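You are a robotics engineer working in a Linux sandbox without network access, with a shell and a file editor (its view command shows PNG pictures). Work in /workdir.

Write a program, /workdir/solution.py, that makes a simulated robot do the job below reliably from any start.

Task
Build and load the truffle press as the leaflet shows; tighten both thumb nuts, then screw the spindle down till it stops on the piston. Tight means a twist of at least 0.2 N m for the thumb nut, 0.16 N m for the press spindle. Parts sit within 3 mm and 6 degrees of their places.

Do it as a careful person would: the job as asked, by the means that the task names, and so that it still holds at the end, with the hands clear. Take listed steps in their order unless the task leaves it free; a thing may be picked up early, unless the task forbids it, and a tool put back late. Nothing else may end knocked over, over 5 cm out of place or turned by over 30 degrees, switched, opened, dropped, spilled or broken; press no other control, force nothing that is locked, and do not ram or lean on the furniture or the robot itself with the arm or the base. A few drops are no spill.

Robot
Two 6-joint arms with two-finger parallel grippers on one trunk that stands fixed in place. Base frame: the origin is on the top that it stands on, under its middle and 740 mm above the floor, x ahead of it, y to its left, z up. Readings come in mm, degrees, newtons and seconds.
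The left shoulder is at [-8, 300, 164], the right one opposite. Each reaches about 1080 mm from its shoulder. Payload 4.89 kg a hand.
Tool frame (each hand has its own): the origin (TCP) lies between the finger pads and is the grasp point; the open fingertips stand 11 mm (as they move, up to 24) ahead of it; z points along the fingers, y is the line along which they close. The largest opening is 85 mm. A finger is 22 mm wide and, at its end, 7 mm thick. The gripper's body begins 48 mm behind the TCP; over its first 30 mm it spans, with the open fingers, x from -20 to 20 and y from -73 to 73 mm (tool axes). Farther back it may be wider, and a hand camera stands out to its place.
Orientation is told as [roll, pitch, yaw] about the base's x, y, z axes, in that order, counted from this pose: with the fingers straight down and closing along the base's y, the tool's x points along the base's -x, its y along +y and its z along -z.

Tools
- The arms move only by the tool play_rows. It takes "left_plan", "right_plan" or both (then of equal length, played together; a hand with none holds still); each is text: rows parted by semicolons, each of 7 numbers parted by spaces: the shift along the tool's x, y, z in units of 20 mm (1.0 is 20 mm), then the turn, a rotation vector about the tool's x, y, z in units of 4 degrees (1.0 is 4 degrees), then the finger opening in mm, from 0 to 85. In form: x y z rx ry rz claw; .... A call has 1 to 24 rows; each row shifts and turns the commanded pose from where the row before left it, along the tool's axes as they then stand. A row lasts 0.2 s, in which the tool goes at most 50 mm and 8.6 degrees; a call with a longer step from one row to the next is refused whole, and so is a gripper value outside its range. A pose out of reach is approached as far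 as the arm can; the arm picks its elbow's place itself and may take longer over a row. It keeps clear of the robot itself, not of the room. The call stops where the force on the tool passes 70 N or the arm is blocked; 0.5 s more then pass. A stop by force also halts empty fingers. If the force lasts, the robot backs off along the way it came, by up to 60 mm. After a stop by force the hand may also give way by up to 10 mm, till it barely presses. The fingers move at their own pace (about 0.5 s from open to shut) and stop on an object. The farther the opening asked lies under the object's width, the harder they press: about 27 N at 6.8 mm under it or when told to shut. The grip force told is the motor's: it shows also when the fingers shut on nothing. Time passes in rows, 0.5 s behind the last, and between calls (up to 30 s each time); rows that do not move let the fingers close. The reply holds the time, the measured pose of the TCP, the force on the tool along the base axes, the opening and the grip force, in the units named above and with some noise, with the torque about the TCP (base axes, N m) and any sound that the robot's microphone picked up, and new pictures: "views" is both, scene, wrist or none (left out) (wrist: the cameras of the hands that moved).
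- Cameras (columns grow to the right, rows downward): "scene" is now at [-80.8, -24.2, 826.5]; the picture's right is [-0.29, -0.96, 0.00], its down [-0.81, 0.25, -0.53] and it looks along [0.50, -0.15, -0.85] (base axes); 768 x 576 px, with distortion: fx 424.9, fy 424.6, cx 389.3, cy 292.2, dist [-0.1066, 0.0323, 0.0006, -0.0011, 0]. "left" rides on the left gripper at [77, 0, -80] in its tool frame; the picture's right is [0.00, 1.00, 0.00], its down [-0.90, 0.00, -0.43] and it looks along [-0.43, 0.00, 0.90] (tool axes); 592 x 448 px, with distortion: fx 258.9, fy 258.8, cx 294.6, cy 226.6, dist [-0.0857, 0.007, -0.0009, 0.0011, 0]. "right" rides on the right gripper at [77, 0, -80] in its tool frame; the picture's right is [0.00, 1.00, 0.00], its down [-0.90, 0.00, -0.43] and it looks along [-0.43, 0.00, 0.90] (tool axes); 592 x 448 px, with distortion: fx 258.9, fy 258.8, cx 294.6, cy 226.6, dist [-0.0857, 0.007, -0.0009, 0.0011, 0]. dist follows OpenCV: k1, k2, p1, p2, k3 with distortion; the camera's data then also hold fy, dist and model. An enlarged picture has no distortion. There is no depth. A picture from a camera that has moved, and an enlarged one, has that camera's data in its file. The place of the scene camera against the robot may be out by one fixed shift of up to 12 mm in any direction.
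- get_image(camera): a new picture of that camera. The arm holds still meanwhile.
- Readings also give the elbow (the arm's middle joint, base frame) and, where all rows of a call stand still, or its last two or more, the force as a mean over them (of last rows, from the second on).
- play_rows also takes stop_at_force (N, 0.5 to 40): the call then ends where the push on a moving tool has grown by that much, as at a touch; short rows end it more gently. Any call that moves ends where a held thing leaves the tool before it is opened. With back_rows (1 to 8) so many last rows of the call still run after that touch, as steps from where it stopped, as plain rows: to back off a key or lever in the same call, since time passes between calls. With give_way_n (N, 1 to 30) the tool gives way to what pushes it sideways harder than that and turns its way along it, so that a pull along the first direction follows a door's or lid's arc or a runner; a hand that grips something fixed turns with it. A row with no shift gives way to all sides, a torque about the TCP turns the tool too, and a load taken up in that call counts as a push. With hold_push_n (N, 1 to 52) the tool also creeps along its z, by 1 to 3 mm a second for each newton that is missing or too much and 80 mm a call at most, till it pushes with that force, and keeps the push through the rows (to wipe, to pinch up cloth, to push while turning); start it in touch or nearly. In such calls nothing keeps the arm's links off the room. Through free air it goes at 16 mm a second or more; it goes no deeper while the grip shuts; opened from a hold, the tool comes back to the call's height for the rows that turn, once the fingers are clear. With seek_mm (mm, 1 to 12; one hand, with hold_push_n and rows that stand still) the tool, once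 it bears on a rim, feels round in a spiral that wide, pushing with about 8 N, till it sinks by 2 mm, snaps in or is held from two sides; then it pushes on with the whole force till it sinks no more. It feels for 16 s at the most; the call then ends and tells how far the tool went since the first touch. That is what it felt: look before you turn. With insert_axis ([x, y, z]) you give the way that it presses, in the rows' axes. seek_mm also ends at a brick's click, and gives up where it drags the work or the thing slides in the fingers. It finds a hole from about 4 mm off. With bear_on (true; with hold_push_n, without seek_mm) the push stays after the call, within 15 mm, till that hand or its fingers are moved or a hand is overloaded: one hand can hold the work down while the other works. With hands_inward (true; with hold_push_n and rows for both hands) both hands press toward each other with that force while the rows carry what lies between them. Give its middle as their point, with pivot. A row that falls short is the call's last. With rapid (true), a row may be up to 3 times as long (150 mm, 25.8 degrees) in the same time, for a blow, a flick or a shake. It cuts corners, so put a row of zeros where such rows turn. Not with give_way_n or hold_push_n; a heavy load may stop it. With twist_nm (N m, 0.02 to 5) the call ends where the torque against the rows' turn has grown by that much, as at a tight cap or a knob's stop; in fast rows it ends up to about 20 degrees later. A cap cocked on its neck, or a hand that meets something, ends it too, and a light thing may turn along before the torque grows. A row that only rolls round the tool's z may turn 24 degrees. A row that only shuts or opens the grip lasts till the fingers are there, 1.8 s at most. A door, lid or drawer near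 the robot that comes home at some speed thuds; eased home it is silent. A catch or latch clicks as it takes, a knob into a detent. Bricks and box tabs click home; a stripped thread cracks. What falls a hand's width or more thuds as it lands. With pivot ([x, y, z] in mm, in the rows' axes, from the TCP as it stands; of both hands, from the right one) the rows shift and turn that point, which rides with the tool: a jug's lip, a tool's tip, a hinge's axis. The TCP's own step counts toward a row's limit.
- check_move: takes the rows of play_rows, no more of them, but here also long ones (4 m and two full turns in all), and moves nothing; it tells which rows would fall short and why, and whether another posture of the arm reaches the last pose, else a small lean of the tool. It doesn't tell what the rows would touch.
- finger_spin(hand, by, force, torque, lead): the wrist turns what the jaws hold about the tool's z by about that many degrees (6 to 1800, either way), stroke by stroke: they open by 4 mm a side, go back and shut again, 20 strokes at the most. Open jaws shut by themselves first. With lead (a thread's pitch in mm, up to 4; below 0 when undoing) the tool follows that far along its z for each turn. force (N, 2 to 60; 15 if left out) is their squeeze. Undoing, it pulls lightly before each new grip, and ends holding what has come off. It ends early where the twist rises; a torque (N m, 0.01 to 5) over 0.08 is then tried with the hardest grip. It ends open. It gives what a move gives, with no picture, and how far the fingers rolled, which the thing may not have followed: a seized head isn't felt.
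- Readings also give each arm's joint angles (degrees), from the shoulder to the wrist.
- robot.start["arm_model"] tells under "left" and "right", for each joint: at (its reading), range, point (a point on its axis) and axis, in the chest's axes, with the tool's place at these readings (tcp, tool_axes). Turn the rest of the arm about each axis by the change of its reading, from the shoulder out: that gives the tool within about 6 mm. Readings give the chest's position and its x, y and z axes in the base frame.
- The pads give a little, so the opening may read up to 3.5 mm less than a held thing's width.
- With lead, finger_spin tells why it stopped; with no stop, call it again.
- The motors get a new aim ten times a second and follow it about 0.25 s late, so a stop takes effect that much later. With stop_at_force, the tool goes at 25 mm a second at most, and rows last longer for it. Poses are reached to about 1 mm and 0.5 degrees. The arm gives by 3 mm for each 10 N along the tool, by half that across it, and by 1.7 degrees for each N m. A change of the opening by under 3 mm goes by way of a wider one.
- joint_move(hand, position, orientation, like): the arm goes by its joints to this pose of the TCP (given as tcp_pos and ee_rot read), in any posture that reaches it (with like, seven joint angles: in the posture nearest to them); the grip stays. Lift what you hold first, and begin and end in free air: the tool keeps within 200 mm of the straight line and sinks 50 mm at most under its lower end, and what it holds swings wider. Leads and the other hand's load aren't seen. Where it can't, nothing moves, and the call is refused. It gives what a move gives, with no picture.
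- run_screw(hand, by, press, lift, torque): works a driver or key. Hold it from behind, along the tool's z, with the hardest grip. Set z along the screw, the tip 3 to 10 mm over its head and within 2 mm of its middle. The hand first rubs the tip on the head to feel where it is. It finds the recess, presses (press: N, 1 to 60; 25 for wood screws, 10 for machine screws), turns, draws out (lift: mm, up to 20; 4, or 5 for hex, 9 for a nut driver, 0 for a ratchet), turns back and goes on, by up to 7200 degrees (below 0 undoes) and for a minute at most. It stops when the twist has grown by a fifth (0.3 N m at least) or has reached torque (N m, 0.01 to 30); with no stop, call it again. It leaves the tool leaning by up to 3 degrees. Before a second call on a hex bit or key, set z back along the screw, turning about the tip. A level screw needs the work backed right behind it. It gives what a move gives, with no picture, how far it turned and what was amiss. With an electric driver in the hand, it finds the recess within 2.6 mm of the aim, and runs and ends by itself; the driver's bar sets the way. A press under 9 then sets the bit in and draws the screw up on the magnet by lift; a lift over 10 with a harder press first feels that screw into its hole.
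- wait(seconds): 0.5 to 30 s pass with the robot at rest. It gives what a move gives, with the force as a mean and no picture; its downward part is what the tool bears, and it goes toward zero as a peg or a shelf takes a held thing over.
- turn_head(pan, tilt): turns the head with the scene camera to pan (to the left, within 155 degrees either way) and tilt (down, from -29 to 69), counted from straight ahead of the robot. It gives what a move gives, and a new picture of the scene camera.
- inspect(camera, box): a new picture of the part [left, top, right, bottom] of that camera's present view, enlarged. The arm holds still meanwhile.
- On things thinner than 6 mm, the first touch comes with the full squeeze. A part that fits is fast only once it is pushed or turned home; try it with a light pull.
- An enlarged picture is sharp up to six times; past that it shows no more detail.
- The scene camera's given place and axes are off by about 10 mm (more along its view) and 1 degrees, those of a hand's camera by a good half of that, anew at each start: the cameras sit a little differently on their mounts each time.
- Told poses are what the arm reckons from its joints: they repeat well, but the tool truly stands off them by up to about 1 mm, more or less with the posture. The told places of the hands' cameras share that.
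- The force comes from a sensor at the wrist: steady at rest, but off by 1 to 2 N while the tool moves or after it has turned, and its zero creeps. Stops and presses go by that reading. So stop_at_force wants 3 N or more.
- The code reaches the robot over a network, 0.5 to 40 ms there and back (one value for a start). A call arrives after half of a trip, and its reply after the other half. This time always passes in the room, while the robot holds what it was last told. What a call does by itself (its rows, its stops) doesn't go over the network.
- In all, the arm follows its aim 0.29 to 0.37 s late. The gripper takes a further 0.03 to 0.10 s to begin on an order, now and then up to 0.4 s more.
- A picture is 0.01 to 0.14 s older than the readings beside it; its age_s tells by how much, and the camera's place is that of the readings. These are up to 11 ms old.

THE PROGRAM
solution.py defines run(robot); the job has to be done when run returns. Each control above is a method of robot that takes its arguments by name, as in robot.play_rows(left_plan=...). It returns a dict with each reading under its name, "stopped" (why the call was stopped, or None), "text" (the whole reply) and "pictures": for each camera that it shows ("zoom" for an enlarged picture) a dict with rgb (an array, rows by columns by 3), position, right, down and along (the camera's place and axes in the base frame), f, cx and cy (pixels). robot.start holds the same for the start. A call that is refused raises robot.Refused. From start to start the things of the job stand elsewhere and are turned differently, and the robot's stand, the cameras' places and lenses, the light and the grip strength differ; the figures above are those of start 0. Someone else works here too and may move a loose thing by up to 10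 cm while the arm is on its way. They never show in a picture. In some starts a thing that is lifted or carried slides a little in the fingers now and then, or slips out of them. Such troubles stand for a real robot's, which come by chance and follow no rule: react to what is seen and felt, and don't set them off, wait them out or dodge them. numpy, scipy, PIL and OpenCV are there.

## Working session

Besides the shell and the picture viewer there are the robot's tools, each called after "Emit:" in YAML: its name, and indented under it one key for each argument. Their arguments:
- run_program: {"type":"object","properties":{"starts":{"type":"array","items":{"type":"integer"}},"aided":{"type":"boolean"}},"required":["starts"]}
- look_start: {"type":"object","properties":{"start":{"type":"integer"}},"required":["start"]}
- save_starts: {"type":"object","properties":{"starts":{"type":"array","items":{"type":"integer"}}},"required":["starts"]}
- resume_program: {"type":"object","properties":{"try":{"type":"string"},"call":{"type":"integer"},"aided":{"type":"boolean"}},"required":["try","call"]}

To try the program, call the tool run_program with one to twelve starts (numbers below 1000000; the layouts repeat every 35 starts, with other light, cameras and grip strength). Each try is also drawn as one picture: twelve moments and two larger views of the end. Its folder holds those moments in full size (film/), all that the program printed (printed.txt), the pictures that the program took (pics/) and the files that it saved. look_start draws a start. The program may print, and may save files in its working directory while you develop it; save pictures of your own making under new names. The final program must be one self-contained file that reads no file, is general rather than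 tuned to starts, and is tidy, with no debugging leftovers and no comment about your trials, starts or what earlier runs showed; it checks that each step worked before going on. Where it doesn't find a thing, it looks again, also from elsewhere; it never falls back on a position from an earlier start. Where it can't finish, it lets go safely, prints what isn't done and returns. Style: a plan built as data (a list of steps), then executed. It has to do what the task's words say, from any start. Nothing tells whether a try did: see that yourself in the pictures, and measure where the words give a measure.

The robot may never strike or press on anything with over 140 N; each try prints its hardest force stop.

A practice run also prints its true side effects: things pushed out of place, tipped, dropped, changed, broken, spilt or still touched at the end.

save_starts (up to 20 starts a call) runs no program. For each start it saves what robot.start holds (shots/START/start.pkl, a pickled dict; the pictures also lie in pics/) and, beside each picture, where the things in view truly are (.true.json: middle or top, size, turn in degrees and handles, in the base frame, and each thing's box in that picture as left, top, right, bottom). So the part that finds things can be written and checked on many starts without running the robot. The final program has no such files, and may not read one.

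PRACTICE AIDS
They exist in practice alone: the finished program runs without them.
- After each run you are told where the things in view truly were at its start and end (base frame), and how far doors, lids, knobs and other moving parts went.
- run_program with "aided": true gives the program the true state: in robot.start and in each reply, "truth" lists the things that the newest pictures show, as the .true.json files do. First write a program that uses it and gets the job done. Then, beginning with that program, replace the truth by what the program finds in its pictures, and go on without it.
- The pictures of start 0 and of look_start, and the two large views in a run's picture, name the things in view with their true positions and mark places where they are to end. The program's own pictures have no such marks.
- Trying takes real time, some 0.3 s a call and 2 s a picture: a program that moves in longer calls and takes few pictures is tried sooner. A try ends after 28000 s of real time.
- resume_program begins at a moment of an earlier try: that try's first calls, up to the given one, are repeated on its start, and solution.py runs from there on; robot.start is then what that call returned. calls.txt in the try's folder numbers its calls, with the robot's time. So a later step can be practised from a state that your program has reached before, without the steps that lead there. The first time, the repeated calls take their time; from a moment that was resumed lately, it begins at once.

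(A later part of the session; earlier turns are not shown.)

```bash
cd /workdir; cat dev/00_head.py dev/10_shapes.py dev/20_vision.py
```

```text
"""Build and load the truffle press.

The right hand does the work.  Its camera finds the parts by fitting their edges, every
part is measured again in the fingers, and every fit is felt with the wrist's force sensor.
Lengths are in mm, angles in degrees, forces in N.  A pose is a 4 x 4 matrix.
"""
import itertools
from collections import namedtuple
from functools import lru_cache

import cv2
import numpy as np
from numpy.linalg import inv as inverse
from scipy import ndimage
from scipy.spatial.transform import Rotation


class Trouble(Exception):
    """A step did not work as it should."""


# ---------------------------------------------------------------- poses

UP = np.array([0.0, 0.0, 1.0])
FINGERS_DOWN = np.diag([-1.0, 1.0, -1.0, 1.0])


def shift(x=0.0, y=0.0, z=0.0):
    pose = np.eye(4)
    pose[:3, 3] = x, y, z
    return pose


def turn(x=0.0, y=0.0, z=0.0):
    """The turn by this rotation vector."""
    pose = np.eye(4)
    pose[:3, :3] = cv2.Rodrigues(np.radians([x, y, z]))[0]
    return pose


def step(six):
    """A shift and then a turn, given as six numbers."""
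    pose = turn(*six[3:])
    pose[:3, 3] = six[:3]
    return pose


def difference(a, b):
    """The six numbers of the step from pose a to pose b, in a's axes."""
    change = inverse(a) @ b
    return np.r_[change[:3, 3], Rotation.from_matrix(change[:3, :3]).as_rotvec(degrees=True)]


def apply(pose, points):
    return np.asarray(points, float) @ pose[:3, :3].T + pose[:3, 3]


def origin(pose):
    return pose[:3, 3].copy()


def heading(pose):
    return np.degrees(np.arctan2(pose[1, 0], pose[0, 0]))


def lean(pose):
    """How far the pose's z axis is off the upright."""
    return np.degrees(np.arccos(np.clip(pose[2, 2], -1, 1)))


def wrap(angle):
    return (angle + 180) % 360 - 180


def length(vectors):
    return np.linalg.norm(vectors, axis=-1)


def unit(vectors):
    return vectors / np.maximum(length(vectors), 1e-9)[..., None]


def around(count):
    """Evenly spread level unit vectors."""
    angle = np.arange(count) * 2 * np.pi / count
    return np.c_[np.cos(angle), np.sin(angle), np.zeros(count)]


def between(a, b, most=45.0, most_turn=8.0):
    """Poses on the straight way from a to b, in steps no longer than given."""
    change = difference(a, b)
    count = int(np.ceil(max(length(change[:3]) / most, length(change[3:]) / most_turn, 1e-6)))
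    return [a @ step(change * (i + 1) / count) for i in range(count)]


# ---------------------------------------------------------------- shapes

def tube(z0, z1, outer, inner=0.0, x=0.0):
    return [x, 0.0, 0.0, 0.0, outer, inner if inner else -1e3, z0, z1]


def block(z0, z1, half_x, half_y, x=0.0, y=0.0):
    return [x, y, half_x, half_y, 0.0, -1e3, z0, z1]


def ring(z, radius, x=0.0, fillet=0.0):
    """Edge elements (point, tangent, fillet radius) along a level circle."""
    out = around(max(16, int(radius * 3)))
    return rounded(radius * out + [x, 0, z], np.cross(UP, out), fillet)


def line(a, b, fillet=0.0):
    """Edge elements along a line; with a fillet, the outline of a rod round that line."""
    a, b = np.array(a, float), np.array(b, float)
    points = np.linspace(a, b, max(3, int(length(b - a) / 2.5)))
    return rounded(points, np.tile(unit(b - a), (len(points), 1)), fillet)


def rounded(points, tangents, fillet):
    sides = (fillet, -fillet) if fillet else (0.0,)
    return np.vstack([np.c_[points, tangents, np.full(len(points), side)] for side in sides])


def rectangle(z, half_x, half_y, fillet=0.0):
    return np.vstack([line((-half_x + 3, s * half_y, z), (half_x - 3, s * half_y, z), fillet) for s in (-1, 1)]
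                     + [line((s * half_x, -half_y + 3, z), (s * half_x, half_y - 3, z), fillet) for s in (-1, 1)])


def contours(x, y, half_x, half_y, outer, inner, z0, z1):
    """All edges of one solid."""
    if not outer:
        return np.vstack([rectangle(z, half_x, half_y) for z in (z0, z1)]) + [x, y, 0, 0, 0, 0, 0]
    rims = [ring(z, radius, x) for z in (z0, z1) for radius in (outer, inner) if radius > 0]
    return np.vstack(rims + [line((x, y, z0), (x, y, z1), outer)] * int(z1 - z0 > 8))


class Shape:
    """Upright solids for collisions and hiding, and the edges that show best while the thing stands."""

    def __init__(self, solids, edges=(), colour=None):
        self.solids, self.colour = np.array(solids, float), colour
        self.contours = np.vstack([contours(*solid) for solid in self.solids])
        self.edges = np.vstack(edges) if len(edges) else self.contours
        self.height = self.solids[:, 7].max()
        self.pieces = [self.surface(*solid) for solid in self.solids]
        self.skin = np.vstack(self.pieces)
        self.middle = (self.skin.min(0) + self.skin.max(0)) / 2
        self.radius = length(self.skin - self.middle).max()

    @staticmethod
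    def surface(x, y, half_x, half_y, outer, inner, z0, z1, spacing=7.0):
        def spread(a, b):
            return np.linspace(a, b, int(np.ceil((b - a) / spacing)) + 1)
        if outer:
            rim = outer * around(max(8, int(6.3 * outer / spacing)))[:, :2]
            lid = np.vstack([r * around(8)[:, :2] for r in spread(max(inner, 0), outer)[:-1]])
        else:
            lid = np.array(list(itertools.product(spread(-half_x, half_x), spread(-half_y, half_y))))
            rim = lid[(np.abs(lid) > np.array([half_x, half_y]) - 1e-6).any(1)]
        layers = [(rim, z) for z in spread(z0, z1)] + [(lid, z0), (lid, z1)]
        return np.vstack([np.c_[flat + [x, y], np.full(len(flat), z)] for flat, z in layers])

    def distance(self, points):
        """Signed distance of points, given in the shape's own frame."""
        x, y, half_x, half_y, outer, inner, z0, z1 = self.solids.T
        dx, dy = np.abs(points[..., :1] - x) - half_x, np.abs(points[..., 1:2] - y) - half_y
        out = np.hypot(np.maximum(dx, 0), np.maximum(dy, 0))
        side = np.maximum(out + np.minimum(np.maximum(dx, dy), 0) - outer, inner - out)
        end = np.maximum(z0 - points[..., 2:], points[..., 2:] - z1)
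        return (np.hypot(np.maximum(side, 0), np.maximum(end, 0)) + np.minimum(np.maximum(side, end), 0)).min(-1)


class Thing:
    """A shape at a pose.  It is `seated` once it is part of the press."""

    def __init__(self, shape, pose, kind=None):
        self.shape, self.pose, self.kind, self.seated = shape, pose, kind, False

    @property
    def middle(self):
        return apply(self.pose, self.shape.middle)

    @property
    def skin(self):
        return apply(self.pose, self.shape.skin)

    def at(self, pose):
        return Thing(self.shape, pose, self.kind)

    def distance(self, points):
        return self.shape.distance(apply(inverse(self.pose), points))


POSTS = (-52.0, 52.0)

# Colours as log(red / green), log(blue / green) and log(green), each less that of the table's wood.
COLOURS = {"wood": (0, 0, 0), "green": (-0.55, 0.16, 0), "steel": (-0.21, 0.28, 0.4), "white": (-0.21, 0.26, 0.7),
           "brass": (-0.04, -0.26, 0), "brown": (0.02, 0.19, -0.55), "black": (-0.2, 0.25, -0.9),
           "beech": (0.01, -0.07, 0.1)}

SHAPES = {
    "frame": Shape(
        [block(0, 16, 80, 50), tube(16, 20, 35, 29.5)]
        + [tube(z0, z1, r, x=x) for x in POSTS for z0, z1, r in ((16, 56, 9), (56, 166, 6), (166, 190, 3))],
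        [ring(20, 35), ring(20, 31), ring(16.4, 29), rectangle(13.5, 77.5, 47.5, 2.5)]
        + [ring(z, r, x) for x in POSTS for z, r in ((55.5, 8.7), (165.2, 5.8), (190, 2.2))], "green"),
    "cup": Shape([tube(0, 26, 28, 25), tube(0, 4, 28)], [ring(26, 28), ring(26, 24.9), ring(4, 24.9)], "steel"),
    "holder": Shape(
        [tube(0, 18, 31, 26), tube(0, 4, 31, 19)] + [tube(0, 14, 12, 6.5, x) for x in POSTS]
        + [block(0, 14, 7, 6, x) for x in (-36, 36)],
        [ring(18, 31), ring(18, 27.3), ring(4, 18.9)] + [ring(14, r, x) for x in POSTS for r in (12, 6.5)], "steel"),
    "die": Shape([tube(0, 4, 25, 11), tube(0, 16, 16.5, 13.4)], [ring(16, 13.4), ring(16, 16.5), ring(4, 25)], "brass"),
    "barrel": Shape([tube(0, 80, 25, 21)], [ring(80, 25), ring(80, 22.4), ring(78.5, 21)], "steel"),
    "roll": Shape(
        [tube(0, 58, 17.1), tube(4, 53.6, 19.3)],
        [ring(58, 17.1), ring(53.6, 19.5), ring(4, 19.4), line((0, 0, 4), (0, 0, 53), 19.5)], "brown"),
    "piston": Shape([tube(0, 12, 20.4), tube(0, 24, 11)], [ring(24, 11), ring(12, 20.4), ring(2.8, 20.4)], "white"),
    "crossbar": Shape(
        [tube(0, 14, 15, 6.5)] + [tube(0, 14, 12, 3.4, x) for x in POSTS] + [block(0, 14, 16, 8, x) for x in (-28, 28)],
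        [ring(14, 15), ring(14, 7.9), ring(12.5, 6.5)] + [ring(14, r, x) for x in POSTS for r in (12, 3.4)]
        + [line((s * 16, y, 13.5), (s * 40, y, 13.5)) for s in (-1, 1) for y in (-7.8, 7.8)], "green"),
    "nut": Shape([tube(5, 16, 13.8, 3.2), tube(0, 5, 9, 3.2)], [ring(16, 3.2), ring(16, 11.7), ring(13.7, 13.6)], "brass"),
    "spindle": Shape(
        [tube(0, 72, 6), tube(72, 78, 9.8), tube(78, 95, 23.6)],
        [ring(95, 21.3), ring(93, 23.5), ring(80.5, 23.5), ring(78, 21.3), ring(72, 9.8),
         line((0, 0, 81), (0, 0, 93), 23.6), line((0, 0, 72), (0, 0, 78), 9.8), line((0, 0, 5), (0, 0, 70), 5.4)], "black"),
    "stand": Shape([block(0, 4, 26, 26), tube(0, 40, 16, 6.5)], [ring(40, 16), ring(40, 6.5)], "beech"),
}
SHAPES["spindle"].contours = SHAPES["spindle"].edges
LONG = ("frame", "holder", "crossbar")

FOOT = np.array([60.0, -420.0, 0.0])
ROBOT_FEET = [Thing(Shape([tube(-20, 160, radius)]), shift(*place)) for place, radius in ((FOOT, 75), ((0, 0, 0), 50))]


def tip_ahead(opening):
    """How far the fingertips stand ahead of the TCP."""
    return np.interp(opening, (0, 20, 40, 60, 72, 85), (23.7, 23.6, 22.0, 18.7, 15.6, 11.0))


def hand(tool, opening):
    return Thing(gripper(round(opening)), tool)


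@lru_cache(maxsize=None)
def gripper(opening):
    """The hand with its camera, in the tool frame, for an opening in whole mm."""
    tip, half = tip_ahead(opening), opening / 2
    knuckle = np.interp(opening, (0, 40, 85), (59, 65, 73))
    solids = [block(-98, -47, 20, 42), tube(-200, -98, 38), block(-120, -78, 12, 14, x=-41),
              block(-115, -79, 17, 14, x=80), block(-122, -97, 16, 8, x=52)]
    for side in (-1, 1):
        for z0, z1, half_x, y0, y1 in ((tip - 37, tip, 11, half, half + 7),
                                       (tip - 40, tip - 6, 11, half, half + 14),
                                       (tip - 62, tip - 39, 19, max(half - 10, 0), min(half + 36, knuckle)),
                                       (-100, tip - 60, 19, 20, knuckle)):
            solids.append(block(z0, z1, half_x, (y1 - y0) / 2, y=side * (y0 + y1) / 2))
    return Shape(solids)


# ---------------------------------------------------------------- seeing

class Camera:
    """A camera: its told place on what carries it, and the step from there to its true one."""

    def __init__(self, picture, carrier):
        self.mount = inverse(carrier) @ told_pose(picture)
        self.error, self.calibrated = np.zeros(6), False


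def told_pose(picture):
    left, _, right = np.linalg.svd(np.array([picture["right"], picture["down"], picture["along"]]).T)
    pose = shift(*picture["position"])
    pose[:3, :3] = left @ right
    return pose


class View:
    """One picture, with the pose of what carried the camera and the robot's parts that are in the way."""

    def __init__(self, picture, camera, carrier, in_the_way=()):
        self.camera, self.told, self.in_the_way = camera, carrier @ camera.mount, list(in_the_way)
        self.focal = np.array([picture["f"], picture.get("fy", picture["f"])])
        self.centre = np.array([picture["cx"], picture["cy"]])
        self.distortion = picture.get("dist")
        self.rgb = picture["rgb"]
        self.size = np.array(self.rgb.shape[1::-1])
        gain = np.float32(110.0 / max(np.median(self.rgb.mean(2)), 50.0))
        self.image = cv2.GaussianBlur(self.rgb * gain, (0, 0), 0.7)
        self.tones = np.sqrt(440 * (self.image + 6))
        self.fields = {}

    @property
    def pose(self):
        return self.told @ step(self.camera.error)

    def project(self, points, pose=None):
        local = apply(inverse(self.pose if pose is None else pose), points)
        depth = np.maximum(local[..., 2], 1.0)
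        x, y = local[..., 0] / depth, local[..., 1] / depth
        if self.distortion is not None:
            k1, k2, p1, p2 = self.distortion[:4]
            r2 = np.minimum(x * x + y * y, 3.5)
            radial = 1 + r2 * (k1 + r2 * k2)
            x, y = (x * radial + 2 * p1 * x * y + p2 * (r2 + 2 * x * x),
                    y * radial + 2 * p2 * x * y + p1 * (r2 + 2 * y * y))
        return np.stack([x, y], -1) * self.focal + self.centre

    def inside(self, pixels, margin=3.0):
        return ((pixels > margin) & (pixels < self.size - 1 - margin)).all(-1)

    def scale(self, point):
        """Millimetres per pixel at that point."""
        return max(apply(inverse(self.pose), point)[2], 1.0) / self.focal[0]

    def field(self, blur):
        """Edge direction at each pixel as a doubled angle, of length near 1 on a clear edge."""
        blur = max(0.7, 2 ** (round(2 * np.log2(blur)) / 2))
        if blur not in self.fields:
            self.fields[blur] = edge_field(self.tones, blur)
        return self.fields[blur]


def sample(image, pixels, method=cv2.INTER_LINEAR):
    """Values of the image at an array (rows, columns, 2) of places."""
    return cv2.remap(image, pixels.astype(np.float32), None, method, borderMode=cv2.BORDER_REPLICATE)


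def edge_field(image, blur):
    fine = max(0.5, blur / 2)
    smooth = cv2.GaussianBlur(image, (0, 0), fine)
    gx, gy = (cv2.Sobel(smooth, cv2.CV_32F, *order, scale=np.hypot(fine, 0.9) / 8) for order in ((1, 0), (0, 1)))
    xx, xy, yy = ((a * b).sum(2) for a, b in ((gx, gx), (gx, gy), (gy, gy)))
    tensor = cv2.GaussianBlur(np.dstack([xx - yy, 2 * xy, xx + yy]), (0, 0), blur * 0.7)
    return tensor[..., :2] / (tensor[..., 2:] + 60.0)


def hidden(points, eye, things):
    """Which points are hidden from the eye by any of the things."""
    rays = eye - points
    far = length(rays)
    rays = rays / far[:, None]
    blocked = np.zeros(len(points), bool)
    for thing in things:
        towards = thing.middle - points
        along = (towards * rays).sum(1)
        half = np.sqrt(np.maximum(thing.shape.radius ** 2 - (towards ** 2).sum(1) + along ** 2, 0))
        first, last = np.maximum(along - half, 0.5), np.minimum(along + half, far - 25)
        test = np.flatnonzero((last > first) & ~blocked)
        depths = first[test, None] + (last - first)[test, None] * np.linspace(0, 1, 36) ** 1.4
        blocked[test] = (thing.distance(points[test, None] + depths[..., None] * rays[test, None]) < -0.8).any(1)
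    return blocked


def facing_edges(thing, eye):
    """Points and tangents, in the thing's own frame, of its edges and outlines as seen from the eye."""
    shape, eye = thing.shape, apply(inverse(thing.pose), eye)
    edges = shape.edges if lean(thing.pose) < 20 else shape.contours
    points, tangents, fillets = edges[:, :3], edges[:, 3:6], edges[:, 6]
    points = points + fillets[:, None] * unit(np.cross(tangents, eye - points))
    rays = unit(eye - points)
    keep = (shape.distance(points) > -0.9) & (length(np.cross(tangents, rays)) > 0.25)
    keep &= (fillets == 0) | (shape.distance(points - 6 * rays) > -0.8)
    return points[keep], tangents[keep]


def outline(view, thing, others=()):
    """Those of the thing's edges that lie in the picture and are hidden by nothing."""
    points, tangents = facing_edges(thing, origin(view.pose))
    placed = apply(thing.pose, points)
    keep = view.inside(view.project(placed))
    keep[keep] = ~hidden(placed[keep], origin(view.pose), [thing, *view.in_the_way, *others])
    return points[keep], tangents[keep]


def image_normals(view, points, tangents):
    pixels = view.project(points)
    along = unit(view.project(points + 0.2 * tangents) - pixels)
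    return pixels, np.stack([-along[..., 1], along[..., 0]], -1)


def thinned(rows, most):
    return rows[np.linspace(0, len(rows) - 1, min(most, len(rows))).astype(int)]


def search(view, thing, spans, spacing, others=(), about=None):
    """The thing at that pose, on a grid round its present one, at which the view shows its edges best.

    The spans are the grid's six half-widths in the axes of `about` (by default its own, at its middle).
    """
    about = thing.pose @ shift(*thing.shape.middle) if about is None else about
    points, tangents = (thinned(rows, 120) for rows in outline(view, thing, others))
    if len(points) < 12:
        return thing
    turn_spacing = np.degrees(spacing / length(apply(thing.pose, points) - origin(about)).max())
    grid = np.array(list(itertools.product(*(np.arange(-int(span / gap), int(span / gap) + 1) * gap
                                             for span, gap in zip(spans, [spacing] * 3 + [turn_spacing] * 3)))))
    steps = np.tile(np.eye(4), (len(grid), 1, 1))
    steps[:, :3, :3], steps[:, :3, 3] = Rotation.from_rotvec(grid[:, 3:], degrees=True).as_matrix(), grid[:, :3]
    poses = about @ steps @ inverse(about) @ thing.pose
    scores = []
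    for batch in np.array_split(poses, len(poses) // 2000 + 1):
        turned = batch[:, :3, :3].transpose(0, 2, 1)
        pixels, normals = image_normals(view, points @ turned + batch[:, None, :3, 3], tangents @ turned)
        field = sample(view.field(0.6 * spacing / view.scale(thing.middle)), pixels)
        x, y = normals[..., 0], normals[..., 1]
        scores.append(((field[..., 0] * (x * x - y * y) + field[..., 1] * 2 * x * y) * view.inside(pixels)).mean(1))
    return thing.at(poses[np.concatenate(scores).argmax()])


Marks = namedtuple("Marks", "view points normals pixels scale weights")


def trace(view, points, tangents, pose, reach):
    """Finds the picture's edge near each expected one, within `reach` mm."""
    scale = view.scale(apply(pose, points.mean(0)))
    pixels, normals = image_normals(view, apply(pose, points), tangents @ pose[:3, :3].T)
    width = max(reach / scale, 1.6)
    gap = max(0.5, width / 16)
    offsets = np.arange(-np.ceil(width / gap) - 2, np.ceil(width / gap) + 3) * gap
    along = np.stack([normals[:, 1], -normals[:, 0]], -1)
    profile = np.mean([sample(view.tones, (pixels + side * along)[:, None] + offsets[:, None] * normals[:, None],
                              cv2.INTER_CUBIC) for side in (-1.0, 0.0, 1.0)], 0)
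    slope = length(profile[:, 2:] - profile[:, :-2]) / (2 * gap)
    before, here, after = slope[:, :-2], slope[:, 1:-1], slope[:, 2:]
    offsets = offsets[2:-2]
    merit = np.sqrt(here) * (here >= before) * (here >= after) * np.exp(-0.7 * (offsets / width) ** 2)
    best = np.arange(len(points)), merit.argmax(1)
    bend = np.minimum(before[best] - 2 * here[best] + after[best], -1e-6)
    found = offsets[best[1]] + gap * np.clip(0.5 * (before[best] - after[best]) / bend, -0.5, 0.5)
    weights = (merit[best] > 0) * here[best] ** 2 / (here[best] ** 2 + 30.0)
    return Marks(view, points, normals, pixels + found[:, None] * normals, scale, weights)


def misses(marks, pose, camera_pose=None):
    """How far, in mm, the shape's edges at this pose lie from the traced ones."""
    return ((marks.view.project(apply(pose, marks.points), camera_pose) - marks.pixels) * marks.normals).sum(1) * marks.scale


def solve(residuals, start, spread, weights, noise, rounds=4):
    """Robust least squares; `spread` tells how far each unknown may be from zero (0: fixed)."""
    values, free = np.array(start, float), np.flatnonzero(spread)
    prior = np.diag(1 / np.asarray(spread, float)[free] ** 2)
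    base = residuals(values)
    slopes = np.array([(residuals(values + 1e-3 * np.eye(len(values))[i]) - base) / 1e-3 for i in free]).T
    for _ in range(rounds):
        now = residuals(values)
        weighted = slopes.T * (weights / (noise ** 2 + now ** 2))
        values[free] -= np.linalg.solve(weighted @ slopes + prior, weighted @ now + prior @ values[free])
    return values


Fit = namedtuple("Fit", "pose support marks")


def fit(views, thing, spread, others=(), about=None, start=None, reaches=(1.4, 0.8, 0.5)):
    """Draws the thing on to the edges in the views, beginning at the pose `start`.

    `spread` is how far it may be from its present pose, as six numbers in the axes of `about`.
    The support is the share of its visible edges that the views show where they should be.
    """
    about = thing.pose @ shift(*thing.shape.middle) if about is None else about
    start, own = thing.pose if start is None else start, inverse(about) @ thing.pose
    values = difference(about, start @ inverse(own)) * (np.asarray(spread) > 0)
    outlines = [(view, *outline(view, thing.at(start), others)) for view in views]
    outlines = [entry for entry in outlines if len(entry[1]) >= 12]
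    if not outlines:
        return Fit(start, 0.0, [])
    for reach in reaches:
        marks = [trace(*entry, about @ step(values) @ own, reach) for entry in outlines]
        noise = np.concatenate([np.full(len(m.points), np.hypot(reach / 4, m.scale / 4)) for m in marks])
        weights = np.concatenate([m.weights for m in marks])
        values = solve(lambda v: np.concatenate([misses(m, about @ step(v) @ own) for m in marks]),
                       values, spread, weights / 4, noise)
    pose = about @ step(values) @ own
    close = np.concatenate([np.abs(misses(m, pose)) < 0.35 + 0.4 * m.scale for m in marks])
    return Fit(pose, float((weights * close).mean()), marks)


def locate(view, thing, leeway, others=(), about=None):
    """The better of two fits: from near the thing's pose, and from the best pose within the leeway."""
    starts = (search(view, near, np.minimum(leeway, (1.7, 1.7, 1.7, 3, 3, 2)), 0.8, others, about)
              for near in (thing, search(view, thing, leeway, 1.6, others, about)))
    fits = [fit([view], thing, leeway, others, about, start.pose) for start in starts]
    return max(fits, key=lambda found: found.support)


def calibrate(camera, sightings):
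    """Finds the camera's error from (pose, marks) of upright things, each seen from several sides."""
    def placed(values, i):
        x, y, angle = values[6 + 3 * i:9 + 3 * i]
        return sightings[i][0] @ step([x, y, 0, 0, 0, angle])

    def residuals(values):
        error = step(values[:6])
        return np.concatenate([misses(m, placed(values, i), m.view.told @ error)
                               for i, (_, marks) in enumerate(sightings) for m in marks])
    every = [m for _, marks in sightings for m in marks]
    noise = np.concatenate([np.full(len(m.points), np.hypot(0.25, m.scale / 4)) for m in every])
    values = np.r_[camera.error, np.zeros(3 * len(sightings))]
    for looseness in (12, 4, 1):
        values = solve(residuals, values, [5, 5, 5, 0.6, 0.6, 0.6] + [20, 20, 10] * len(sightings),
                       np.concatenate([m.weights for m in every]) / 8, noise * looseness)
    camera.error, camera.calibrated = values[:6], True
    return [placed(values, i) for i in range(len(sightings))]
```

```bash
cd /workdir; cat dev/22_survey.py dev/24_bench.py dev/25_reach.py
```

```text
# ---------------------------------------------------------------- finding things on the table

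CORNER, CELL, CELLS = np.array([-100.0, -840.0]), 2.0, (440, 560)
WINDOW = 560.0
TALLEST = 280.0


def cells_of(points):
    """The rows and the columns of the cells that these points lie in."""
    cells = np.clip(np.round((points[..., :2] - CORNER) / CELL).astype(int), 0, np.subtract(CELLS, 1))
    return cells[..., 0], cells[..., 1]


def silhouette(view, things, margin):
    """1 where the picture shows one of these things, with a margin in pixels; else 0."""
    mask = np.zeros(view.size[::-1], np.float32)
    for thing in things:
        for piece in thing.shape.pieces:
            points = apply(thing.pose, piece)
            rays = points - origin(view.pose)
            points = points[rays @ view.pose[:3, 2] > np.maximum(0.3 * length(rays), 25)]
            if len(points):
                cv2.fillConvexPoly(mask, cv2.convexHull(np.round(view.project(points)).astype(np.int32)), 1.0)
    return cv2.dilate(mask, np.ones((2 * margin + 1,) * 2))


def tints(image):
    """Colours in the form of COLOURS, with the wood's not yet taken off."""
    red, green, blue = np.moveaxis(np.log(image + 3), -1, 0)
    return np.stack([red - green, blue - green, green], -1)


def wood_tint(views):
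    """The colour of the table: the middle one of all that the views show in front of the arm."""
    points = np.mgrid[150:580:8, -500:0:8, 0:1].reshape(3, -1).T
    colours = []
    for view in views:
        pixels = view.project(points)
        colours.append(sample(view.image, pixels[None])[0][view.inside(pixels)])
    return np.median(tints(np.vstack(colours)), 0)


def likeness(tint, colour):
    """From 0 to 1, how much each of these tints is like the colour."""
    spread = (0.09, 0.11, 0.8 if colour == "wood" else 0.55)
    return np.exp(-0.5 * (((tint - np.float32(COLOURS[colour])) / np.float32(spread)) ** 2).sum(-1))


@lru_cache(maxsize=None)
def top_faces(shape, tilt):
    """Points well inside the faces that show from above when the shape lies tipped by that much."""
    pose = resting(shape, tilt, 0)
    line, back = np.arange(-shape.radius, shape.radius, 1.5), inverse(pose)
    points = np.stack(np.broadcast_arrays(line[:, None], line, 2 * shape.radius), -1)
    for _ in range(30):
        gap = shape.distance(apply(back, points))
        points[..., 2] -= np.clip(gap, 0, 30)
    height = np.where(gap < 0.3, points[..., 2], -99)
    even = ndimage.maximum_filter(height, 3) - ndimage.minimum_filter(height, 3) < 4
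    return apply(back, thinned(points[even & (height > 0)], 37))


def resting(shape, tilt, yaw):
    """The pose of a shape that is tipped over by `tilt` and rests with its middle above the origin."""
    pose = turn(z=yaw) @ turn(x=tilt) @ shift(*-shape.middle)
    return shift(z=-apply(pose, shape.skin)[:, 2].min()) @ pose


class Overhead:
    """A view redrawn as if from straight above: a level at any height is a scaled copy of it."""

    def __init__(self, view, wood):
        self.view, self.eye = view, origin(view.pose)
        line = np.arange(-WINDOW, WINDOW, CELL)
        points = np.stack(np.broadcast_arrays(line[:, None] + self.eye[0], line + self.eye[1], 0.0), -1)
        self.pixels, rays = view.project(points), unit(points - self.eye)
        seen = 1 - sample(silhouette(view, view.in_the_way, 7), self.pixels)
        seen *= view.inside(self.pixels, 7) & (rays @ view.pose[:3, 2] > 0.5) & (rays[..., 2] < -0.56)
        picture = sample(view.image, self.pixels)
        self.tint = tints(picture) - wood
        self.layers = {"seen": seen, "edges": edge_field(picture, 0.8) * seen[..., None]}

    def mark_open(self, things):
        """Adds the layer of those rays that meet nothing but the table or these things."""
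        known = sample(silhouette(self.view, things, 3), self.pixels) > 0.5
        self.layers["open"] = ((likeness(self.tint, "wood") > 0.4) | known) * self.layers["seen"]

    def level(self, layer, height):
        """A layer (what is seen, its edges, or its likeness to a colour) as it would lie at that height."""
        if layer not in self.layers:
            self.layers[layer] = likeness(self.tint, layer) * self.layers["seen"]
        scale = self.eye[2] / (self.eye[2] - height)
        x, y = ((CORNER - self.eye[:2]) * scale + WINDOW) / CELL
        return cv2.warpAffine(self.layers[layer], np.array([[scale, 0, y], [0, scale, x]]), CELLS[::-1],
                              flags=cv2.INTER_LINEAR | cv2.WARP_INVERSE_MAP)


class Survey:
    """Several views of the table, joined level by level."""

    def __init__(self, views):
        wood = wood_tint(views)
        self.overheads = [Overhead(view, wood) for view in views]
        self.totals, self.shares = {}, {}

    def total(self, layer, height):
        if (layer, height) not in self.totals:
            self.totals[layer, height] = sum(view.level(layer, height) for view in self.overheads)
        return self.totals[layer, height]

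    def share(self, layer, height):
        """What the views agree on at this height, as a list of channels."""
        height = 2 * round(height / 2)
        if (layer, height) not in self.shares:
            self.shares[layer, height] = [channel / (self.total("seen", height) + 1)
                                          for channel in cv2.split(self.total(layer, height))]
        return self.shares[layer, height]

    def gathered(self, layer, points, weights):
        """For each cell, the weighted mean of a layer at these points round it."""
        cells = np.round(points[:, :2] / CELL).astype(int)
        rim = np.abs(cells).max()
        rows, columns = np.subtract(CELLS, 2 * rim)
        total = np.zeros((rows, columns), np.float32)
        for (i, j), height, factors in zip(cells + rim, points[:, 2], weights / len(points)):
            for channel, factor in zip(self.share(layer, height), factors):
                cv2.scaleAdd(channel[i:i + rows, j:j + columns], factor, total, total)
        return np.pad(total, rim)

    def likely(self, kind, tilt, count):
        """The few best poses for such a thing at this tilt, by its edges and its colour: (score, thing)."""
        shape, eye = SHAPES[kind], 600 * UP
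        thing = Thing(shape, resting(shape, tilt, 0), kind)
        points, tangents = facing_edges(thing, eye)
        level = np.abs(tangents @ thing.pose[2, :3]) < 0.7
        edges = thinned(np.c_[points, tangents][level & ~hidden(apply(thing.pose, points), eye, [thing])], 71)
        yaws = range(0, 360, 6) if tilt % 180 else range(0, 180, 5) if kind in LONG else [0]
        faces = top_faces(shape, tilt)
        best, best_yaw = np.zeros(CELLS, np.float32), np.zeros(CELLS)
        for yaw in yaws:
            pose = resting(shape, tilt, yaw)
            x, y = unit(edges[:, 3:] @ pose[:2, :3].T).T
            lines = self.gathered("edges", apply(pose, edges[:, :3]), np.c_[x * x - y * y, -2 * x * y])
            colour = self.gathered(shape.colour, apply(pose, faces), np.ones((len(faces), 1)))
            score = np.sqrt(np.maximum(lines, 0) * colour)
            best_yaw[score > best] = yaw
            best = np.maximum(best, score)
        found = []
        for _ in range(count):
            _, score, _, (j, i) = cv2.minMaxLoc(best)
            found.append((score, thing.at(shift(*CORNER + CELL * np.array([i, j])) @ resting(shape, tilt, best_yaw[i, j]))))
            cv2.circle(best, (j, i), 10, 0.0, -1)
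        return found

    def skyline(self, things):
        """How high things other than these may stand in each cell."""
        for overhead in self.overheads:
            overhead.mark_open(things)
        heights = np.full(CELLS, TALLEST, np.float32)
        for height in np.arange(TALLEST - 10, -1, -10):
            rays = sum(view.level("open", height) for view in self.overheads)
            heights[rays > np.maximum(0.45 * self.total("seen", height), 0.9)] = height
        return cv2.dilate(cv2.medianBlur(heights, 3), np.ones((5, 5)))


# ---------------------------------------------------------------- what is known of the table

# For each kind: how many there are, the least merit of a true find, and the tilts it can rest at, the usual one first.
KINDS = {
    "cup": (1, 0.22, (0, 90, 180)), "holder": (1, 0.25, (0, 180)), "die": (1, 0.16, (0, 180)),
    "barrel": (1, 0.21, (0, 90)), "roll": (1, 0.11, (0, 90)), "piston": (1, 0.26, (0, 90, 128, 180)),
    "crossbar": (1, 0.15, (0, 90)), "nut": (2, 0.15, (0, 90, 180)), "spindle": (1, 0.065, (77, 180)),
    "stand": (1, 0.2, (0,))}
ON_TABLE = (10, 10, 0, 0, 0, 10)


def standing(thing):
    return lean(thing.pose) < 20


def on_its_side(thing):
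    return 20 <= lean(thing.pose) < 160


def freedom(thing):
    """How far, in its own axes, a thing that lies loose may be from a rough pose."""
    if on_its_side(thing):
        return 5, 1.5, 5, 3, 6, 0
    return (5, 5, 3, 8, 8, 0) if thing.kind == "roll" else (5, 5, 0, 0, 0, 5 * (thing.kind in LONG))


def best_views(views, thing, count):
    return sorted(views, key=lambda view: -unit(thing.middle - origin(view.pose)) @ (view.pose[:3, 2] - UP))[:count]


def overlap(thing, others):
    return any(other.distance(thinned(thing.skin, 200)).min() < -3 for other in others
               if length(other.middle - thing.middle) < other.shape.radius + thing.shape.radius)


class Bench:
    """The job's things as last seen, a skyline of everything else, and what has failed so far."""

    def __init__(self):
        self.things, self.heights = [], np.zeros(CELLS, np.float32)
        self.doubted_things, self.shunned_poses = [], []

    def find(self, kind, seated):
        return [thing for thing in self.things if thing.kind == kind and thing.seated == seated]

    def but(self, thing):
        return [other for other in self.things if other is not thing]

    @property
    def press(self):
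        return [thing for thing in self.things if thing.seated]

    @property
    def frame(self):
        return self.find("frame", True)[0]

    def set_frame(self, pose):
        """Puts the frame at that pose, and all that is in it."""
        if not self.things:
            self.things = [Thing(SHAPES["frame"], pose, "frame")]
            self.things[0].seated = True
        if abs(wrap(heading(pose) - heading(self.frame.pose))) > 90:
            pose = pose @ turn(z=180)
        change = pose @ inverse(self.frame.pose)
        for thing in self.press:
            thing.pose = change @ thing.pose

    def take_in(self, views):
        """Finds the frame and every loose thing anew."""
        self.things, first = self.press, not views[0].camera.calibrated
        if first:
            self.set_frame(Survey(views).likely("frame", 0, 1)[0][1].pose)
            self.calibrate(views, 14)
        survey = Survey(views)
        fits = []
        for pose in [self.frame.pose] + [thing.pose for _, thing in survey.likely("frame", 0, 2)]:
            self.set_frame(pose)
            fits.append(fit(best_views(views, self.frame, 5), self.frame, ON_TABLE, self.but(self.frame), reaches=(4, 2, 1)))
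        self.set_frame(max(fits, key=lambda found: found.support).pose)
        self.gather(survey, views, lambda tilts: tilts[:1])
        self.gather(survey, views, lambda tilts: tilts[1:])
        if first:
            self.calibrate(views, 0)
        self.heights = survey.skyline(self.things)

    def missing(self, kind):
        return KINDS[kind][0] - sum(thing.kind == kind for thing in self.things)

    def gather(self, survey, views, some):
        """Adds the things that are still missing, at some of their tilts, the surest finds first."""
        finds = []
        for kind, (_, least, tilts) in KINDS.items():
            for tilt in some(tilts) if self.missing(kind) else ():
                for score, thing in survey.likely(kind, tilt, self.missing(kind) + 3):
                    if score > least and not overlap(thing, self.things + ROBOT_FEET):
                        found = fit(best_views(views, thing, 4), thing, freedom(thing), self.press, reaches=(3, 1.6, 1))
                        finds.append((score * found.support, thing.at(found.pose)))
        for merit, thing in sorted(finds, key=lambda entry: -entry[0] * self.trust(entry[1])):
            if merit > KINDS[thing.kind][1] and self.missing(thing.kind) and not overlap(thing, self.things):
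                self.things.append(thing)

    def trust(self, thing):
        """Less than 1 where a close look has already failed to show such a thing."""
        return 0.5 ** sum(other.kind == thing.kind and length(other.middle - thing.middle) < 8
                          for other in self.doubted_things)

    def calibrate(self, views, span):
        """Finds how the camera truly sits from the things that stand flat, each sought `span` mm round its place."""
        sightings = []
        for thing in self.things:
            if thing.kind == "frame" or not thing.seated and lean(thing.pose) < 0.1 and thing.kind != "roll":
                fits = [fit([view], thing, ON_TABLE, self.but(thing), reaches=(2, 1.2, 0.8),
                            start=search(view, thing, (span, span, 0, 0, 0, span / 3), 2.0).pose)
                        for view in best_views(views, thing, 8)]
                marks = [found.marks[0] for found in fits if found.support > 0.35]
                if len(marks) > 1:
                    sightings.append((thing, marks))
        if not sightings:
            raise Trouble("the frame is not to be seen")
        poses = calibrate(views[0].camera, [(thing.pose, marks) for thing, marks in sightings])
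        for (thing, _), pose in zip(sightings, poses):
            if thing.seated:
                self.set_frame(pose)
            else:
                thing.pose = pose

    def skyline(self, points):
        return self.heights[cells_of(points)]

    def block(self, thing):
        """Notes that something unseen stands where this thing would."""
        self.heights[cells_of(thing.skin)] = np.maximum(self.heights[cells_of(thing.skin)], 60)

    def gaps(self, thing):
        """For each cell of the table, how far it is to anything other than this thing."""
        free = np.uint8(self.heights < 15)
        for other in self.but(thing) + ROBOT_FEET:
            for piece in other.shape.pieces:
                cv2.fillConvexPoly(free, cv2.convexHull(np.int32(np.c_[cells_of(apply(other.pose, piece))[::-1]])), 0)
        return CELL * cv2.distanceTransform(free, cv2.DIST_L2, 5)

# ---------------------------------------------------------------- the right arm's build

SHOULDER_HEIGHT, UPPER_ARM, FOREARM, SIDESTEP, WRIST, HAND = 164.0, 425.0, 392.0, 134.0, 100.0, 242.0


def wrist_turn(swing, pitch, bend, roll):
    return turn(z=swing) @ turn(y=pitch) @ turn(x=90 - bend) @ turn(z=-roll) @ FINGERS_DOWN


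def posture(pose):
    """A tool pose as swing of the arm, reach of the wrist, height of the TCP and three wrist angles.

    Straight lines in these numbers lead round the arm's foot and keep the wrist within its ranges.
    """
    x, y, _ = origin(pose) - HAND * pose[:3, 2] - FOOT
    reach = np.sqrt(max(x * x + y * y - SIDESTEP ** 2, 0.0))
    swing = np.degrees(np.arctan2(y, x) - np.arctan2(SIDESTEP, reach))
    out, side, up = (turn(z=-swing) @ pose)[:3, 2]
    pitch, bend = np.degrees(np.arctan2(-out, -up)), np.degrees(np.arccos(np.clip(side, -1, 1)))
    roll = heading(inverse(wrist_turn(swing, pitch, bend, 0)) @ pose)
    return np.array([swing, reach, pose[2, 3], pitch, bend, roll])


def tool_pose(numbers):
    swing, reach, height, pitch, bend, roll = numbers
    pose = wrist_turn(swing, pitch, bend, roll)
    pose[:3, 3] = FOOT + apply(turn(z=swing), [reach, SIDESTEP, 0]) + HAND * pose[:3, 2]
    pose[2, 3] = height
    return pose


def limbs(pose):
    """The joint angles for a tool pose, and the arm's pieces as ends and radii of capsules."""
    swing, reach, height, pitch, bend, roll = posture(pose)
    level = height - HAND * pose[2, 2]
    link = np.array([np.cos(np.radians(pitch)), 0, -np.sin(np.radians(pitch))])
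    shoulder, wrist = np.array([0, 0, SHOULDER_HEIGHT]), np.array([reach, 0, level]) - WRIST * link
    span = length(wrist - shoulder)
    fold = np.arccos(np.clip((span ** 2 - UPPER_ARM ** 2 - FOREARM ** 2) / (2 * UPPER_ARM * FOREARM), -1, 1))
    rise = (np.arctan2(wrist[0], wrist[2] - SHOULDER_HEIGHT)
            - np.arctan2(FOREARM * np.sin(fold), UPPER_ARM + FOREARM * np.cos(fold)))
    elbow = shoulder + UPPER_ARM * np.array([np.sin(rise), 0, np.cos(rise)])
    side, fingers = np.array([0.0, 1.0, 0.0]), (turn(z=-swing) @ pose)[:3, 2]
    centre = wrist + WRIST * link + SIDESTEP * side
    ends = np.array([
        [[0, 0, 0], shoulder],
        [shoulder, shoulder + 150 * side],
        [shoulder + 138 * side, elbow + 138 * side],
        [elbow + 7 * side, wrist + 7 * side],
        [wrist, wrist + SIDESTEP * side],
        [wrist + SIDESTEP * side - 15 * link, centre],
        [centre - 15 * fingers, centre + 105 * fingers]])
    rise, fold = np.degrees([rise, fold])
    joints = np.array([swing, rise, fold, rise + fold - pitch, bend, roll])
    return joints, FOOT + apply(turn(z=swing), ends)


def sweep(a, b):
    """Poses half a row apart that lead from a to b round the arm's foot."""
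    first, last = posture(a), posture(b)
    rough = [tool_pose(numbers) for numbers in np.linspace(first, last, 9)]
    changes = np.array([difference(p, q) for p, q in zip(rough, rough[1:])])
    count = int(np.ceil(8 * max(length(changes[:, :3]).max() / 45, length(changes[:, 3:]).max() / 8, 0.01)))
    return [tool_pose(numbers) for numbers in np.linspace(first, last, 2 * count + 1)[1:-1]] + [b]
```

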